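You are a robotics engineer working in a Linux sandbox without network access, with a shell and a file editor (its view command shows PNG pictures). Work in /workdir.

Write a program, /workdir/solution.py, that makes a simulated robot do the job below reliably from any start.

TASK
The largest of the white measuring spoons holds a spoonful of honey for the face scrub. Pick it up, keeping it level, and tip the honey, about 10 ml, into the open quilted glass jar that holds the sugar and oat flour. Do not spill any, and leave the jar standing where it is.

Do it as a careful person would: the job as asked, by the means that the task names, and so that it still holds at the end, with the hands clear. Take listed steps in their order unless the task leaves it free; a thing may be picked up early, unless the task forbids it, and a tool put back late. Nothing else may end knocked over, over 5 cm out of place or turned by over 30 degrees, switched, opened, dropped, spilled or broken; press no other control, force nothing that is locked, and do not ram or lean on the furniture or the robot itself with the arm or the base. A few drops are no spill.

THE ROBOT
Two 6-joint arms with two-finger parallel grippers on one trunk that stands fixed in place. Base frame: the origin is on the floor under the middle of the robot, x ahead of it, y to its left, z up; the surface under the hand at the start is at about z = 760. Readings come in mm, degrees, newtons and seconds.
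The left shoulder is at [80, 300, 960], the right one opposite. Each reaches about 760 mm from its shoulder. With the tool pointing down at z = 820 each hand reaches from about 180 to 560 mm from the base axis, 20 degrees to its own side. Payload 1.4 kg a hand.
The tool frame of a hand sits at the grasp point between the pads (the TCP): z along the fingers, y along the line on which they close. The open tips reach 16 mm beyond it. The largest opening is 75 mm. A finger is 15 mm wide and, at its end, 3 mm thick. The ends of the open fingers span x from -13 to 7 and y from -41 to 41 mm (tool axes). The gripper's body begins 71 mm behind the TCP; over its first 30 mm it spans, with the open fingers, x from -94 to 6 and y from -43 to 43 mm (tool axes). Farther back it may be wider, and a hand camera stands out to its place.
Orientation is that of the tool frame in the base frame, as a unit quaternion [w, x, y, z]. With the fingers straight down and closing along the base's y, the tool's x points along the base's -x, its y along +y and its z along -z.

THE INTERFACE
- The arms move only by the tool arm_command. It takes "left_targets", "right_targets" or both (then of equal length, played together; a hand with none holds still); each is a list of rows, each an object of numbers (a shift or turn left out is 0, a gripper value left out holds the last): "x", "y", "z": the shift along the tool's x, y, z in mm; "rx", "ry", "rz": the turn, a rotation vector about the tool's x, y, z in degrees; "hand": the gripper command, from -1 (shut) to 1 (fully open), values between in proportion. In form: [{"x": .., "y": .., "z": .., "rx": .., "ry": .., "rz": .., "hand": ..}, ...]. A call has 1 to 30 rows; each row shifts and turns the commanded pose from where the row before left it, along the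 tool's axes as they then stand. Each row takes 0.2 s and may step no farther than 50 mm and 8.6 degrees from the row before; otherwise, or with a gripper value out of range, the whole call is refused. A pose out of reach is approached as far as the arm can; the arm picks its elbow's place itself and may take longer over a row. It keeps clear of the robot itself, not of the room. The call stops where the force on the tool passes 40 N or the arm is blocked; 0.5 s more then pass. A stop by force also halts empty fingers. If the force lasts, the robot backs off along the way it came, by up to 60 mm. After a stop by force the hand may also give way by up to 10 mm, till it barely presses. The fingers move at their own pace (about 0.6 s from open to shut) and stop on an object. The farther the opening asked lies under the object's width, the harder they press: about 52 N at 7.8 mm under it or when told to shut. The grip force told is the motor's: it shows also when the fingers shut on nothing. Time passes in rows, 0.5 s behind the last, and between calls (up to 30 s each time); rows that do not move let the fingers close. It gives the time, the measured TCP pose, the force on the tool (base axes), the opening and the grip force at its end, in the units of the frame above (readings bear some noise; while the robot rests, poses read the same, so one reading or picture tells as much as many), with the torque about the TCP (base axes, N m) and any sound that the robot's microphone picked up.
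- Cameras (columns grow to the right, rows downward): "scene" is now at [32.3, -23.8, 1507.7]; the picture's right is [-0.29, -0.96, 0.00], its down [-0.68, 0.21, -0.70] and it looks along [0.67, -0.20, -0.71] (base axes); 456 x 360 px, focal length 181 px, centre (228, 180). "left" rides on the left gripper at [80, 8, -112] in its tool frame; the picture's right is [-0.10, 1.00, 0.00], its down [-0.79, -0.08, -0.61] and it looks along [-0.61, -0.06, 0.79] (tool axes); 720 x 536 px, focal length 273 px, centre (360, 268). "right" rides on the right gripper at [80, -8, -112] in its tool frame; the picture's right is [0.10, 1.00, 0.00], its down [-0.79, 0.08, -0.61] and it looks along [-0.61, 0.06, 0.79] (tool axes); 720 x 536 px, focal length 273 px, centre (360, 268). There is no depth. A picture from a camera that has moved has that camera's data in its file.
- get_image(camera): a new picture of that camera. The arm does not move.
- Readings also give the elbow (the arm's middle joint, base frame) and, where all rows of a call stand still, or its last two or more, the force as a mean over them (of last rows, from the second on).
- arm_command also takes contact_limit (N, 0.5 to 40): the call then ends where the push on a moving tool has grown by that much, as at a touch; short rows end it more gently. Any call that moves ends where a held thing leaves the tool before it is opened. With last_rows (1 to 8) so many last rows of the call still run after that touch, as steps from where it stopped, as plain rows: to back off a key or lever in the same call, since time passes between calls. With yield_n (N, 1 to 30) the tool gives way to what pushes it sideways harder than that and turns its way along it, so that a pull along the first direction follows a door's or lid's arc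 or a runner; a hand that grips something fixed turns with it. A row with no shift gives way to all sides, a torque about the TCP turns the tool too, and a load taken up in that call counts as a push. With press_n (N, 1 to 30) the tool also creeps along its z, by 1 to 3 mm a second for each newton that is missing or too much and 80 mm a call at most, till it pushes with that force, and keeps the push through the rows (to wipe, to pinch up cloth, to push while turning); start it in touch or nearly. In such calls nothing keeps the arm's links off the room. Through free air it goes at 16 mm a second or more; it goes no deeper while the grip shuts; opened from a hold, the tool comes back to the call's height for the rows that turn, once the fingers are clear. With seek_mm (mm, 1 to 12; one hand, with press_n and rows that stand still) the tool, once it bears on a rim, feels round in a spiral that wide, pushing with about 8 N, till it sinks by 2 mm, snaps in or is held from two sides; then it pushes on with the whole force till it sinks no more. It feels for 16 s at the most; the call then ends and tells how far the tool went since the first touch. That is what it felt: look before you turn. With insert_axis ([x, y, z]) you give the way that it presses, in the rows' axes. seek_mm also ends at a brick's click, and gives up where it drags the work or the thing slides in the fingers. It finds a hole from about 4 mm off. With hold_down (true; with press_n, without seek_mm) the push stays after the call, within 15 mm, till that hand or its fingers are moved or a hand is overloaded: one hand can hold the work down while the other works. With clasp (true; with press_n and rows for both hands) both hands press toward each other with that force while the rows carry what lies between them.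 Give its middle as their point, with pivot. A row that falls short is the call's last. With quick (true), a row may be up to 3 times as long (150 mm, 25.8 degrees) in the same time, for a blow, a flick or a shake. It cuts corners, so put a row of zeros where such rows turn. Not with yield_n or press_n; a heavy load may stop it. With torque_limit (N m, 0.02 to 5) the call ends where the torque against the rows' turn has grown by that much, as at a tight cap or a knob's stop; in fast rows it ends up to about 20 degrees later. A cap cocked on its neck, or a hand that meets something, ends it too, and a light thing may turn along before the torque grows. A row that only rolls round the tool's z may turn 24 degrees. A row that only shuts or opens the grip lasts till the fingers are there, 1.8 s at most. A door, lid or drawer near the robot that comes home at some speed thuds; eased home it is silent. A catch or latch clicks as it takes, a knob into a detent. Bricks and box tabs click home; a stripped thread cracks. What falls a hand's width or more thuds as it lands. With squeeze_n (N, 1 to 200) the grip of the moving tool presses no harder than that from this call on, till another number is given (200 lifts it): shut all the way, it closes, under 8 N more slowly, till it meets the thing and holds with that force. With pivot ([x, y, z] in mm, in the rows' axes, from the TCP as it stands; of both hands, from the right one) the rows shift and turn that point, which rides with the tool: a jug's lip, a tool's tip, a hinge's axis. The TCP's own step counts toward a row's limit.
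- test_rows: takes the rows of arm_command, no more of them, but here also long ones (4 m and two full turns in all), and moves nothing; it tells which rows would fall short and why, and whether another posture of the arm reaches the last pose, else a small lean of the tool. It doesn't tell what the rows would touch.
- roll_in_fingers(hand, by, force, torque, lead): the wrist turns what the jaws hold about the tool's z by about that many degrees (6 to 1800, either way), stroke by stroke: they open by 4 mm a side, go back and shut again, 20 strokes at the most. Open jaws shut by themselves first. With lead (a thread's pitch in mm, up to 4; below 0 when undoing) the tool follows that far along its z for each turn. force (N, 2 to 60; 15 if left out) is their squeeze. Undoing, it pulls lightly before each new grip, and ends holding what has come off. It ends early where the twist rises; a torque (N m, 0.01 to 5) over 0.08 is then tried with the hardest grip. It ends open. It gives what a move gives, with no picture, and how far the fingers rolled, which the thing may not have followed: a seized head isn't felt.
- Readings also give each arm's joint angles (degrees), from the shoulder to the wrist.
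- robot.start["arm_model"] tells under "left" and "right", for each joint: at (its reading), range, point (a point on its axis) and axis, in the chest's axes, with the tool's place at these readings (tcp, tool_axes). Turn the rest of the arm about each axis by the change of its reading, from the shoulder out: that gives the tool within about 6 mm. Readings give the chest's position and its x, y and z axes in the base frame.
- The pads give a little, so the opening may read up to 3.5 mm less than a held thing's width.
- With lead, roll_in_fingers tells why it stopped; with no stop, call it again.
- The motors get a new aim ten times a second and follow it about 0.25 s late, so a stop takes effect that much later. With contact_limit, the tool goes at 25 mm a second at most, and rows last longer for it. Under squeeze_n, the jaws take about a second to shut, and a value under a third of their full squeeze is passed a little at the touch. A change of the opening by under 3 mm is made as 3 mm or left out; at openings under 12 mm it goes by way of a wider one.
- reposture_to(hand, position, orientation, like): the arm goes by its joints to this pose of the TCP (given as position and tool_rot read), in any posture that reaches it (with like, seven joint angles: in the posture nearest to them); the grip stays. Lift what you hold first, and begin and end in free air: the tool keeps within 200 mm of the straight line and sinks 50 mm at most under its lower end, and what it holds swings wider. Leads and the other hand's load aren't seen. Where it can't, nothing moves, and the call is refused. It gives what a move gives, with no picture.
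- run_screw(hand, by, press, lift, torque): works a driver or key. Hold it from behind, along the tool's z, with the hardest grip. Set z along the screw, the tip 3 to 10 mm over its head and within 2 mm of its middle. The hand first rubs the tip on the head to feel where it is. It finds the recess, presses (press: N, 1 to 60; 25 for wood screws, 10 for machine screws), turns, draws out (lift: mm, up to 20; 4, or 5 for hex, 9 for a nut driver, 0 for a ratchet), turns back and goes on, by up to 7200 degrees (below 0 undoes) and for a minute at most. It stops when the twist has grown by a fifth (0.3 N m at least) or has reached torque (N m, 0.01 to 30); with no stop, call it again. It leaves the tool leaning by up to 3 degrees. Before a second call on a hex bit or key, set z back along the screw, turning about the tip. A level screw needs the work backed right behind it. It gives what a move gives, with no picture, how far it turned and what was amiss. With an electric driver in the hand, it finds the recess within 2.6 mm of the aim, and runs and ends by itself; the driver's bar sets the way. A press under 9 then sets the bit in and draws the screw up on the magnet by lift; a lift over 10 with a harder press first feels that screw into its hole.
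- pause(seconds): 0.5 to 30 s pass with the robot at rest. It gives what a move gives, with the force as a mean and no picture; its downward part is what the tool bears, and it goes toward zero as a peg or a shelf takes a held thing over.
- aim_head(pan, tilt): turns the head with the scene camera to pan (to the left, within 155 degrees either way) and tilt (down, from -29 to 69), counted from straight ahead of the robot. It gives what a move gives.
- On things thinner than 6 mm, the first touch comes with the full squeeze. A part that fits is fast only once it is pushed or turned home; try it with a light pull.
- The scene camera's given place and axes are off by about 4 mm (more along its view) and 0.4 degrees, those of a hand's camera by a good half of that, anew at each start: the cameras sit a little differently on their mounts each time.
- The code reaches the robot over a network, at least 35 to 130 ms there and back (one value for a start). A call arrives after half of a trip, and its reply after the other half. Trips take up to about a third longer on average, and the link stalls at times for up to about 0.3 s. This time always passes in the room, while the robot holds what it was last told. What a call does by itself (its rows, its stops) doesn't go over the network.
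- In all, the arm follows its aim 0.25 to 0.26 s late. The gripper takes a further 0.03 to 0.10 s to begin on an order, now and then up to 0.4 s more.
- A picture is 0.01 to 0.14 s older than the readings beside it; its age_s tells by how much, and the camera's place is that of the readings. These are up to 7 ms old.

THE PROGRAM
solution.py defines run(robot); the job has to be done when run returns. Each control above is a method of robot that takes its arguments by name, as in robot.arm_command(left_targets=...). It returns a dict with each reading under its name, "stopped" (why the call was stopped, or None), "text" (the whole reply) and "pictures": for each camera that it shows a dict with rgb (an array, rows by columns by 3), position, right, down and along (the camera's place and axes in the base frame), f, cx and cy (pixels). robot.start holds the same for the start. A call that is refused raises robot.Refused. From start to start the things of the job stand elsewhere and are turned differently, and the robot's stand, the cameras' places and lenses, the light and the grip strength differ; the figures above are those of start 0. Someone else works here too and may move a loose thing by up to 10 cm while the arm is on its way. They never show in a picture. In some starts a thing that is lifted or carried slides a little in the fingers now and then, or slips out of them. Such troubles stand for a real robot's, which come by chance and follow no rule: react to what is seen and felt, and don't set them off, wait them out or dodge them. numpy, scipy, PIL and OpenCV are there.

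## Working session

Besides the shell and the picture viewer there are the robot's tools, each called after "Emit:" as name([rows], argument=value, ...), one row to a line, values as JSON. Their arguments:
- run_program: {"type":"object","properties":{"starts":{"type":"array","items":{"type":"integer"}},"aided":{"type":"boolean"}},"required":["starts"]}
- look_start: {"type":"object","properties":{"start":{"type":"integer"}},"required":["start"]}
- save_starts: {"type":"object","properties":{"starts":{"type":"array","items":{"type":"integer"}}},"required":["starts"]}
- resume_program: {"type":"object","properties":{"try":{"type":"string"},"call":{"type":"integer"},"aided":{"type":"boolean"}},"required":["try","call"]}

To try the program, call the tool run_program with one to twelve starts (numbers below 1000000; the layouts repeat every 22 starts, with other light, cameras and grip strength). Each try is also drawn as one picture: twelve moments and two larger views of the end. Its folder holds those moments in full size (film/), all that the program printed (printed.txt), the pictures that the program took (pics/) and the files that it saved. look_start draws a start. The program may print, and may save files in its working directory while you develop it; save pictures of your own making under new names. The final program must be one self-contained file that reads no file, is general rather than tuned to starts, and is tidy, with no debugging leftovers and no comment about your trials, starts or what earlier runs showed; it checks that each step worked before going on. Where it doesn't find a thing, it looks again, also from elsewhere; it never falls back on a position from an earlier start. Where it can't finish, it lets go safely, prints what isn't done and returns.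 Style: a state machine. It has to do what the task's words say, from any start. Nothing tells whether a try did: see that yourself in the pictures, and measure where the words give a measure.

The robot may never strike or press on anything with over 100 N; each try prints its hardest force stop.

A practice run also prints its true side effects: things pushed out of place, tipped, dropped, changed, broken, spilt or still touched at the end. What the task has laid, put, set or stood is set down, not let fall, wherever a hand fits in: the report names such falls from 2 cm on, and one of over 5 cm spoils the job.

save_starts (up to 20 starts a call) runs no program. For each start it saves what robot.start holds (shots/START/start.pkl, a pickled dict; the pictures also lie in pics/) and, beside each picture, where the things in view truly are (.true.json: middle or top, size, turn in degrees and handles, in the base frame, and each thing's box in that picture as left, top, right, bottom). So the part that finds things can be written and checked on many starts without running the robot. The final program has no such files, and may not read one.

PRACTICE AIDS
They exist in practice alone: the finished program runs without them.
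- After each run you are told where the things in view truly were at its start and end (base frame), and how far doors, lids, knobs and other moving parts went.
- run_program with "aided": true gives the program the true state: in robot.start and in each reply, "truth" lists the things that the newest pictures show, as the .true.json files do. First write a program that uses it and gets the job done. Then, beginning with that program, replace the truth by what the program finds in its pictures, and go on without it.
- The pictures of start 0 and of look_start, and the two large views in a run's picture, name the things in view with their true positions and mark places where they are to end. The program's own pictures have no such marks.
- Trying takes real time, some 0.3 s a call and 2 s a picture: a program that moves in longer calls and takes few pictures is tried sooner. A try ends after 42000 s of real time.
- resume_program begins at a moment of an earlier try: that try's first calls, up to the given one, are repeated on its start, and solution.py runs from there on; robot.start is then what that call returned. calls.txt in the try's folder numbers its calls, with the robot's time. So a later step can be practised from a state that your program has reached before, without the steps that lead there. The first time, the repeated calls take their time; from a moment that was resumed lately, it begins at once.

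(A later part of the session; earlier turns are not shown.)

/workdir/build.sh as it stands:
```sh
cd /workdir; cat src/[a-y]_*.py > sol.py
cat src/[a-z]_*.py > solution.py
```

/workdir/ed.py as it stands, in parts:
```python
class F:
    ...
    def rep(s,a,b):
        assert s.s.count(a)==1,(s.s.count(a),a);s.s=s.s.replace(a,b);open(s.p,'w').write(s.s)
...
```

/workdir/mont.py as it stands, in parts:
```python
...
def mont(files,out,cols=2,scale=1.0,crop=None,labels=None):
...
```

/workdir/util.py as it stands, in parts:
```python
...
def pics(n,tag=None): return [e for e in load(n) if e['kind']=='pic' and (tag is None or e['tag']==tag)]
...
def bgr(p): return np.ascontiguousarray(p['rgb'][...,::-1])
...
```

```bash
cd /workdir && cat src/f_job.py src/z_dev.py; cat util.py ed.py mont.py 2>/dev/null
```

```text
# --------------------------------------------------------------------------
# The job, as a state machine
# --------------------------------------------------------------------------
class Failure(Exception):
    """The job cannot be finished."""


def camera_pose(shot):
    axes = np.stack([shot["right"], shot["down"], shot["along"]], -1)
    return shift(shot["position"]) @ turn(Rotation.from_matrix(axes).as_rotvec(degrees=True))


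class Job:
    """Each state is a method that does one step, checks it, and returns the next state."""

    def __init__(self, robot):
        self.robot = robot
        self.arm = Arm(robot)
        shot = robot.start["pictures"]["right"]
        self.belief = Belief(np.linalg.inv(forward(self.arm.joints)) @ camera_pose(shot))
        self.views = []             # pictures that tell where the table is free
        self.room = None
        self.plan = None            # what the next state is to carry out
        self.grip = None            # the tool's pose in the frame of the spoon it holds
        self.spoon_sightings = self.jar_sightings = 0       # in a row, at the same place
        self.poured = False

    # ---- where things are ------------------------------------------------
    @property
    def tool(self):
        return forward(self.arm.joints + self.belief.state[OFFSETS])

    @property
    def spoon(self):
        return self.belief.spoon(self.belief.state)

    @property
    def jar(self):
        return self.belief.jar(self.belief.state)

    @property
    def held_spoon(self):
        return self.tool @ np.linalg.inv(self.grip)

    # ---- moving ----------------------------------------------------------
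    def follow(self, tools):
        self.arm.follow(inverse(tools)[0] - self.belief.state[OFFSETS])

    def go(self, tool, pace):
        self.follow(straight(self.tool, tool, pace))

    def carry(self, spoon, pace):
        self.follow(straight(self.held_spoon, spoon, pace) @ self.grip)

    def settle(self, tool, tolerance=1.2):
        for _ in range(4):
            if length(place(tool) - place(self.tool)) < tolerance:
                return
            self.go(tool, 3)

    def swing(self, tool):
        """Go by the joints to a pose high over the table, keeping above the things."""
        start, end = inverse(np.stack([self.tool, tool]))[0]
        way = forward(np.linspace(start, end, 11))
        steps = 10 * step_between(way[:-1], way[1:])
        count = rows_for(length(steps[:, :3]).max(), length(steps[:, 3:]).max(), 28)
        way = forward(start + eased(count)[:, None] * (end - start))
        floor = min(SAFE_Z, lowest(self.tool), lowest(tool))
        self.follow(shift(np.outer(np.maximum(floor - lowest(way), 0), Z)) @ way)

    def rise(self, pace=15):
        """Take the hand up above the things."""
        height = place(self.tool)[2] - (TABLE_Z + BOWL_HEIGHT)
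        if height < HOVER - 5:
            self.go(raised(shift(-height * Z) @ self.tool, HOVER), pace)

    def land(self, tool_for, gap):
        """Bring the hand down to the spoon. Tell whether the things stayed where they were."""
        self.swing(raised(tool_for(self.spoon), HOVER))
        self.arm.fingers(gap)
        for height, pace in ((70, 12), (30, 8), (0, 4)):
            if not self.nothing_moved():
                return False
            self.go(raised(tool_for(self.spoon), height), pace)
        self.settle(tool_for(self.spoon))
        return self.nothing_moved()

    def let_go(self, gap):
        self.arm.fingers(gap, squeeze=5)
        self.grip = None
        self.go(raised(self.tool, 25), 5)
        self.rise()

    # ---- looking ---------------------------------------------------------
    def take_picture(self):
        shot = self.robot.get_image(camera="right")["pictures"]["right"]
        joints = inverse(camera_pose(shot) @ np.linalg.inv(self.belief.mount))[0]
        picture = Picture(shot, joints, self.arm.gap)
        self.belief.forget(WOBBLE)
        to_camera = np.linalg.inv(self.belief.lens(self.belief.state))
        finger = FINGER_HULL + self.arm.gap / 2 * Y
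        for part in (finger, finger * [1, -1, 1], PALM_HULL):
            picture.open[picture.cover(apply(to_camera, part))] = 0
        return picture

    def camera(self, picture):
        return self.belief.camera(picture, self.belief.state)

    def spot_spoon(self, picture):
        pose, score = find_spoon(picture, self.camera(picture))
        if score > 0.42:
            stayed = self.belief.see(picture, SPOON, Belief.spoon, SPOON_SPOT, pose)
            self.spoon_sightings = self.spoon_sightings * stayed + 1

    def spot_jar(self, picture):
        pose, score = find_jar(picture, self.camera(picture))
        if score > 0.42:
            stayed = self.belief.see(picture, JAR, Belief.jar, JAR_SPOT, pose)
            self.jar_sightings = self.jar_sightings * stayed + 1

    def look_down_on(self, points, side, distance):
        """Look at some points from above and from one side, and take in all that shows."""
        self.swing(viewpoint(points, bearing(points.mean(0) - BASE) + side, distance))
        picture = self.take_picture()
        self.belief.see_fingers(picture)
        self.spot_spoon(picture)
        self.spot_jar(picture)
        verdict = np.where(picture.things(), picture.open, -picture.open)
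        to_camera = np.linalg.inv(self.camera(picture))
        if self.spoon_sightings:
            verdict[picture.cover(apply(to_camera @ self.spoon, SPOON_BODY))] = -1
        if self.jar_sightings:
            verdict[picture.cover(apply(to_camera @ self.jar, JAR_BODY))] = 0
        self.views.append((picture, verdict))

    def nothing_moved(self):
        """Follow the spoon from close by, and tell whether it and the jar are still in place."""
        picture = self.take_picture()
        camera = self.camera(picture)
        bowl = picture.trace(HONEY, np.linalg.inv(camera) @ self.spoon)[0]
        if picture.sample(picture.open, bowl).mean() > 0.6:
            nearby = shifts(5, 1)[:, None] @ self.spoon @ turn(Z, np.arange(-3, 3.1, 1))
            pose, score = picture.best(SPOON, camera, nearby)
            if score < 0.3 or not self.belief.see(picture, SPOON, Belief.spoon, SPOON_SPOT, pose):
                return False
        jar = self.jar
        self.spot_jar(picture)
        return length(place(self.jar) - place(jar)) < 8

    def both_things(self):
        return np.vstack([apply(self.spoon, SPOON_BODY), apply(self.jar, JAR_BODY)])

    # ---- the states ------------------------------------------------------
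    def search(self):
        """Look over the table, part by part, until the spoon and the jar have been seen."""
        self.rise()
        self.arm.fingers(FULL_GAP)
        self.views = []
        self.spoon_sightings = self.jar_sightings = 0
        for reach, angle in ((520, 22), (680, 22), (400, 30), (560, 42), (560, 0)):
            spot = BASE * [1, 1, 0] + TABLE_Z * Z + reach * spoke(angle)
            self.look_down_on(spot[None], 0, 400)
            if self.spoon_sightings and self.jar_sightings:
                return self.survey
        raise Failure("the jar was not found" if self.spoon_sightings
                      else "no spoon with honey was found")

    def survey(self):
        """See both things from three sides, which also shows the arm's own errors."""
        for side in (-90, 90, 0):
            self.look_down_on(self.both_things(), side, 320)
        return self.choose if min(self.spoon_sightings, self.jar_sightings) >= 2 else self.relocate

    def relocate(self):
        """Find both things afresh, near where they were last."""
        self.rise()
        self.arm.fingers(FULL_GAP)
        self.spoon_sightings = self.jar_sightings = 0
        self.belief.forget(SPOON_SPOT, self.belief.state[SPOON_SPOT])
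        for side in (45, -20, -80, 90):
            self.look_down_on(self.both_things(), side, 320)
            if min(self.spoon_sightings, self.jar_sightings) >= 2:
                return self.choose
        return self.search

    def choose(self):
        """Take the handle if the hand can get at it; else bring the handle round first."""
        self.room = Room(self.views, self.belief)
        for planner, state in ((plan_pick, self.pick), (plan_turn, self.turn_handle),
                               (plan_fetch, self.fetch)):
            self.plan = planner(self.room, self.spoon)
            if self.plan is not None:
                return state
        raise Failure("the hand cannot get at the spoon")

    def turn_handle(self):
        """Swing the handle round with the fingertips, while the bowl stays on the table."""
        fingers, begin, end = self.plan
        if self.land(lambda spoon: pushing(spoon, fingers, begin), 0):
            angles = np.linspace(begin, end, int(abs(end - begin) / 2.5) + 2)
            self.follow(pushing(self.spoon, fingers, angles))
            self.go(raised(pushing(self.spoon, fingers, end + begin / 6), 25), 5)
            self.belief.state[SPOON_SPOT] += (end - 0.6 * begin) * Z
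        return self.relocate

    def fetch(self):
        """Pinch the bowl from outside and move the spoon just over the table."""
        grip, goal = self.plan
        if not self.land(lambda spoon: spoon @ grip, FULL_GAP):
            return self.relocate
        self.arm.fingers(0, squeeze=7)
        self.arm.fingers(0, squeeze=20)
        if abs(self.arm.gap - 2 * BOWL_RADIUS) < 4:
            self.grip = grip
            self.carry(shift(8 * Z) @ self.spoon, 3)
            self.carry(shift(8 * Z) @ goal, 8)
            self.carry(goal, 2)
            self.settle(goal @ grip)
            self.belief.state[SPOON_SPOT] = *place(goal)[:2], bearing(goal[:3, 0])
        self.let_go(FULL_GAP)
        return self.relocate

    def pick(self):
        """Take the spoon by its handle."""
        grip = self.plan
        if not self.land(lambda spoon: spoon @ grip, HANDLE_GAP):
            return self.relocate
        self.arm.fingers(0, squeeze=7)
        self.arm.fingers(0, squeeze=45)
        if not 16 < self.arm.gap < 24:
            self.let_go(HANDLE_GAP)
            return self.relocate
        self.grip = grip
        return self.lift

    def lift(self):
        self.take_picture()
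        self.go(raised(self.spoon @ self.grip, 15), 3)
        self.take_picture()
        self.go(raised(self.spoon @ self.grip, HOVER), 10)
        self.take_picture()
        return self.sight_jar

    def sight_jar(self):
        """Hold the spoon beside the jar and see where the jar stands now."""
        self.jar_sightings = 0
        for attempt in range(4):
            self.carry(plan_jar_look(self.held_spoon, self.grip, self.jar, attempt), 12)
            picture = self.take_picture()
            to_camera = np.linalg.inv(self.camera(picture))
            picture.open[picture.cover(apply(to_camera @ self.held_spoon, SPOON_BODY))] = 0
            self.spot_jar(picture)
            if self.jar_sightings:
                return self.pour
        raise Failure("the jar was not found again")

    def pour(self):
        """Tip the spoon slowly over the middle of the jar, let it drain, and level it again."""
        plan = plan_pour(self.room, self.jar, self.grip)
        if plan is None:
            raise Failure("the arm cannot tip the spoon over the jar")
        style, last_tilt = plan
        self.carry(pouring(self.jar, style, 0), 10)
        self.settle(pouring(self.jar, style, 0) @ self.grip, 2)
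        self.take_picture()
        for tilts in np.array_split(np.linspace(0, last_tilt, 72), 6):
            self.follow(pouring(self.jar, style, tilts) @ self.grip)
            self.take_picture()
        self.arm.wait(6)
        self.take_picture()
        self.follow(pouring(self.jar, style, last_tilt * (1 - eased(45))) @ self.grip)
        self.arm.wait(2)
        self.take_picture()
        self.poured = True
        return self.put_down

    def put_down(self):
        """Lay the spoon on the table and take the hand away."""
        tool = plan_put_down(self.room, self.spoon, self.grip) @ self.grip
        self.carry(raised(tool, HOVER) @ np.linalg.inv(self.grip), 15)
        self.go(raised(tool, 15), 12)
        self.go(raised(tool, -1), 2)
        self.settle(raised(tool, -1), 2)
        self.let_go(HANDLE_GAP)
        self.arm.fingers(FULL_GAP)
        self.swing(viewpoint(self.both_things(), bearing(place(self.jar) - BASE), 320))
        self.take_picture()
        return None


def run(robot):
    job = Job(robot)
    state = job.search
    for _ in range(40):
        try:
            state = state()
        except (Blocked, Failure) as trouble:
            print("Not done:", repr(trouble))
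            return
        if state is None:
            return


# ---- DEV ----
import pickle, traceback
np.set_printoptions(suppress=True, precision=1, linewidth=200)
LOG = []; TR = {}; CUR = {'s': '', 'job': None, 't': 0}; OUT = []
def say(*a): OUT.append(' '.join(map(str, a)))
class Spy:
    def __init__(s, r): s.r = r; s.start = r.start; s.Refused = r.Refused; s.tr(r.start)
    def __getattr__(s, n): return getattr(s.r, n)
    def tr(s, r):
        for t in r.get('truth') or []:
            o = TR.get(t['name'])
            if o and t['name'] not in ('lid', 'large measuring spoon') and length(np.subtract(o['centre'], t['centre'])) > 2: print('MOVED', CUR['s'], CUR['t'], t['name'], o['centre'], t['centre']); say('MOVED', t['name'])
            TR[t['name']] = t
    def arm_command(s, **k):
        r = s.r.arm_command(**k); CUR['t'] = r['time_s']; CUR['F'] = r['right_wrist_force']
        ex = [l for l in r['text'].split('\n') if not l.startswith(('time_s', 'left_', 'right_', 'chest', 'head', 'right joints', 'left joints'))]
        if ex: print('TEXT', CUR['s'], CUR['t'], ex); say('TEXT', ex)
        return r
    def get_image(s, **k):
        r = s.r.get_image(**k); s.tr(r); j = CUR['job']; sp = ([t for t in r.get('truth') or [] if t['name'] == 'large measuring spoon'] or [None])[0]
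        LOG.append(dict(kind='pic', tag=CUR['s'], pic=r['pictures'][k['camera']], truth=list(TR.values()), joints=j.arm.joints, gap=j.arm.gap, state=j.belief.state.copy(), spread=j.belief.spread.copy(), mount=j.belief.mount, grip=j.grip))
        b = j.spoon if j.grip is None else j.held_spoon
        say('pic', len(LOG) - 1, CUR['t'], 'tcp', place(j.tool), 'gap', j.arm.gap, 'bel', apply(b, np.array([[-44.3, 0, -8.9]]))[0], '%.0f %.0f' % (bearing(b[:3, 0]), np.degrees(np.arccos(min(1, b[2, 2])))), 'true', sp and (sp['centre'], sp['yaw'], sp['tilt']))
        return r
def _wrap(n):
    f = getattr(Job, n)
    def g(self):
        CUR['s'] = n; CUR['job'] = self; say('==', n, CUR['t']); CUR.setdefault('seq', []).append(n); return f(self)
    setattr(Job, n, g)
_names = list(Job.__dict__)
for _n in _names[_names.index('search'):]:
    if callable(Job.__dict__[_n]) and Job.__dict__[_n].__code__.co_argcount == 1: _wrap(_n)
def _spy(owner, n, fmt):
    f = owner[n] if isinstance(owner, dict) else getattr(owner, n)
    def g(*a, **k):
        r = f(*a, **k); OUT[-1] += ' ' + fmt(a, r); return r
    owner.__setitem__(n, g) if isinstance(owner, dict) else setattr(owner, n, g)
_spy(globals(), 'find_spoon', lambda a, r: 'S%.2f' % r[1]); _spy(globals(), 'find_jar', lambda a, r: 'J%.2f' % r[1])
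_spy(Belief, 'fit', lambda a, r: '(%.1f)' % r[2]); _spy(globals(), 'plan_pour', lambda a, r: str(r))
_run = run
def run(robot):
    try: _run(Spy(robot))
    except Exception: traceback.print_exc(); print(traceback.format_exc()[-600:])
    print(*CUR.get('seq', [])); open('trace.txt', 'w').write('\n'.join(OUT) + '\n'); pickle.dump(LOG, open('log.pkl', 'wb'))
import pickle,glob,cv2,numpy as np
from kin import *
from mont import mont
np.set_printoptions(suppress=True,precision=2,linewidth=170)
def load(n):
    return pickle.load(open(glob.glob(f'/workdir/runs/{n:03d}_*/log.pkl' if isinstance(n,int) else f'/workdir/runs/{n}/log.pkl')[0],'rb'))
def pics(n,tag=None): return [e for e in load(n) if e['kind']=='pic' and (tag is None or e['tag']==tag)]
def camR(p):
    U,_,V=np.linalg.svd(np.stack([p['right'],p['down'],p['along']],1));return U@V
def proj(p,X,R=None,c=None):
    R=camR(p) if R is None else R;c=p['position'] if c is None else c
    Y=(np.asarray(X,float)-c)@R
    return Y[...,:2]/Y[...,2:]*p['f']+[p['cx']-.5,p['cy']-.5]
def bgr(p): return np.ascontiguousarray(p['rgb'][...,::-1])
def crop(im,uv,r,size):
    s=size/(2*r)
    M=np.array([[s,0,size/2-s*uv[0]],[0,s,size/2-s*uv[1]]])
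    return cv2.warpAffine(im,M,(size,size),flags=cv2.INTER_CUBIC)
def thing(r,name):
    for t in r.get('truth') or []:
        if t['name']==name: return t
class F:
    def __init__(s,n):
        import glob;s.p=glob.glob(f'/workdir/src/{n}_*.py')[0];s.s=open(s.p).read()
    def rep(s,a,b):
        assert s.s.count(a)==1,(s.s.count(a),a);s.s=s.s.replace(a,b);open(s.p,'w').write(s.s)
    def span(s,a,b,new):
        i=s.s.index(a);j=s.s.index(b,i+1) if b else len(s.s);s.s=s.s[:i]+new+s.s[j:];open(s.p,'w').write(s.s)
import sys,cv2,numpy as np
def mont(files,out,cols=2,scale=1.0,crop=None,labels=None):
    ims=[]
    for i,f in enumerate(files):
        im=cv2.imread(f) if isinstance(f,str) else f
        if crop: im=im[crop[1]:crop[3],crop[0]:crop[2]]
        im=cv2.resize(im,None,fx=scale,fy=scale,interpolation=cv2.INTER_CUBIC if scale>1 else cv2.INTER_AREA)
        lab=labels[i] if labels else (f[-32:] if isinstance(f,str) else str(i))
        cv2.putText(im,lab,(4,14),0,0.45,(0,0,255),1)
        ims.append(im)
    h=max(i.shape[0] for i in ims);w=max(i.shape[1] for i in ims)
    rows=(len(ims)+cols-1)//cols
    M=np.zeros((rows*h,cols*w,3),np.uint8)
    for k,i in enumerate(ims): M[k//cols*h:k//cols*h+i.shape[0],k%cols*w:k%cols*w+i.shape[1]]=i
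    cv2.imwrite(out,M)
```

```bash
cd /workdir && ls runs/009_start0 runs/009_start0/film && cat runs/009_start0/trace.txt | cut -c1-220 && cat > t11.py <<'E'
from util import *
import sys
r=sys.argv[1]; tags=sys.argv[2].split(',')
P=[(i,e) for i,e in enumerate(pics(r)) if e['tag'] in tags]
mont([bgr(e['pic']) for i,e in P],'v/a.png',int(sys.argv[3]) if len(sys.argv)>3 else 4,float(sys.argv[4]) if len(sys.argv)>4 else 0.62,labels=[f"{i} {e['tag']}" for i,e in P])
E
python3 t11.py 009_start0 lift,sight_jar,pour,put_down
```

```text
runs/009_start0:
calls.txt
film
film.png
log.pkl
pics
printed.txt
solution.py
trace.txt

runs/009_start0/film:
00_0s.png
01_13s.png
02_26s.png
03_39s.png
04_50s.png
05_62s.png
06_76s.png
07_88s.png
08_101s.png
09_113s.png
10_129s.png
11_140s.png
== search 0
pic 0 5.8 tcp [ 444.6 -134.7 1026.7] gap 74.9 bel [-44.3   0.  768.9] 0 0 true ([451.0, -85.0, 769.0], -10.0, 0) (0.8) S0.97 (0.6) J0.69 (0.9)
== survey 5.8
pic 1 12.6 tcp [469.9 -32.3 990.9] gap 74.9 bel [450.4 -83.7 768.9] -12 0 true ([451.0, -85.0, 769.0], -10.0, 0) (0.3) S0.90 (0.7) J0.66 (1.1)
pic 2 26.5 tcp [ 493.3 -100.2  983.1] gap 74.9 bel [453.6 -85.8 768.9] -12 0 true ([451.0, -85.0, 769.0], -10.0, 0) (0.2) S0.93 (2.0) J0.63 (1.4)
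pic 3 38.7 tcp [ 488.2 -114.6  976.9] gap 74.9 bel [453.7 -89.8 768.9] -10 0 true ([451.0, -85.0, 769.0], -10.0, 0) (0.3) S0.97 (2.5) J0.69 (2.2)
== choose 38.7
== pick 38.7
pic 4 44.9 tcp [445.7 -91.4 907.8] gap 46.1 bel [451.3 -92.  768.9] -11 0 true ([451.0, -85.0, 769.0], -10.0, 0) (3.9) J0.40
pic 5 47.6 tcp [444.1 -89.2 849.5] gap 46.1 bel [448.4 -90.1 768.9] -10 0 true ([451.0, -85.0, 769.0], -10.0, 0) (3.1) J0.23
pic 6 50.4 tcp [442.5 -86.6 807.8] gap 46.1 bel [446.8 -87.9 768.9] -11 0 true ([451.0, -85.0, 769.0], -10.0, 0) (1.7) J0.00
pic 7 55.6 tcp [442.1 -86.  777.9] gap 45.8 bel [446.8 -87.  768.9] -11 0 true ([451.0, -85.0, 769.0], -10.0, 0) (1.9) J0.00
== lift 59.4
pic 8 59.4 tcp [443.4 -84.3 778.3] gap 19.4 bel [447.9 -85.2 768.9] -11 0 true ([452.0, -84.0, 769.0], -11.0, 0)
pic 9 61.8 tcp [442.2 -86.9 789. ] gap 19.4 bel [446.6 -87.8 779.6] -11 0 true ([450.0, -86.0, 779.0], -11.0, 1)
pic 10 66.5 tcp [441.6 -86.8 908.8] gap 19.4 bel [446.1 -87.6 899.5] -11 0 true ([449.0, -85.0, 899.0], -11.0, 0)
== sight_jar 66.5
pic 11 69.5 tcp [497.9 -78.9 961.5] gap 19.4 bel [502.3 -79.9 952.1] -14 0 true ([503.0, -74.0, 952.0], -13.0, 0) J0.62 (3.0)
== pour 69.5 (array([40. , 65.7,  0.2]), 112)
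pic 12 75.8 tcp [543.3 -63.9 901.7] gap 19.4 bel [545.2 -59.9 892.3] 65 0 true ([547.0, -56.0, 892.0], 66.0, 2)
pic 13 78.8 tcp [545.1 -63.8 912.6] gap 19.4 bel [547.6 -62.3 902.7] 68 17 true ([550.0, -60.0, 902.0], 68.0, 18)
pic 14 81.9 tcp [547.8 -56.3 927.1] gap 19.4 bel [551.5 -57.7 917.5] 67 36 true ([554.0, -55.0, 917.0], 67.0, 37)
pic 15 84.9 tcp [547.1 -43.3 933.9] gap 19.4 bel [552.3 -47.  925.7] 61 55 true ([554.0, -44.0, 925.0], 60.0, 56)
pic 16 88.0 tcp [538.7 -33.1 938.6] gap 19.4 bel [545.2 -38.5 932.7] 49 74 true ([547.0, -35.0, 931.0], 47.0, 75)
pic 17 91.0 tcp [531.1 -17.4 942.5] gap 19.4 bel [538.9 -23.6 939.5] 31 93 true ([541.0, -19.0, 938.0], 29.0, 94)
pic 18 94.0 tcp [519.   -6.3 936.3] gap 19.4 bel [527.4 -12.3 936.6] 14 112 true ([530.0, -8.0, 934.0], 12.0, 113)
pic 19 100.7 tcp [518.5  -6.4 935.5] gap 19.4 bel [526.9 -12.4 935.8] 14 112 true ([529.0, -8.0, 933.0], 12.0, 113)
pic 20 113.4 tcp [542.7 -63.6 900.8] gap 19.4 bel [544.5 -59.5 891.4] 66 0 true ([546.0, -56.0, 890.0], 66.0, 1)
== put_down 113.4
pic 21 140.2 tcp [ 485.6 -116.   980.2] gap 74.9 bel [446.9 -87.4 768.9] -11 0 true ([452.0, -83.0, 769.0], -10.0, 0)
```

View /workdir/v/a.png

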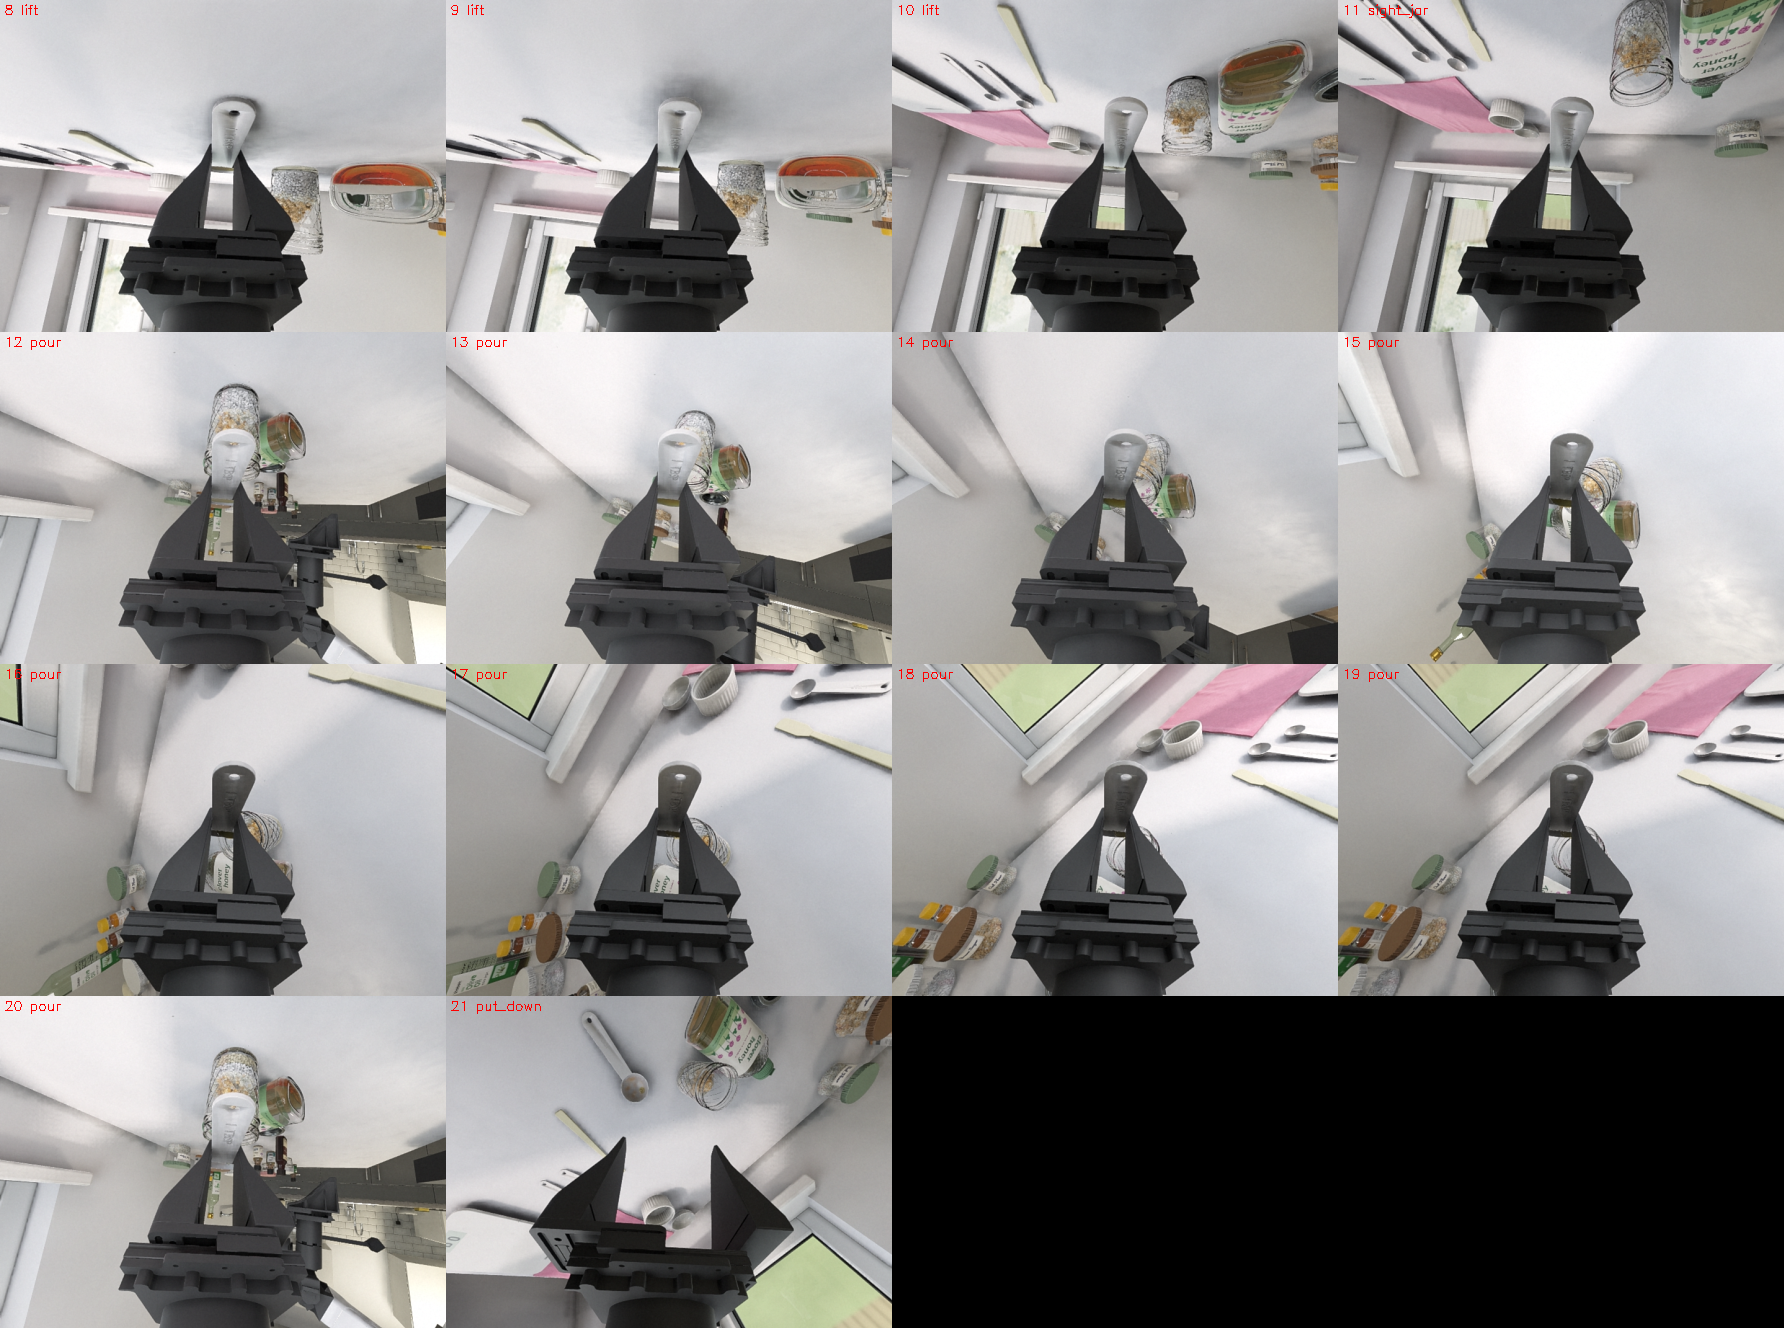

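```bash
cd /workdir && python3 - <<'E'
from ed import F
f=F('f')
f.rep("""((plan_pick, self.pick), (plan_turn, self.turn_handle),
                               (plan_fetch, self.fetch))""","""((plan_pick, self.pick), (plan_fetch, self.fetch),
                               (plan_turn, self.turn_handle))""")
E
sh build.sh
```

```text
(no output)
```

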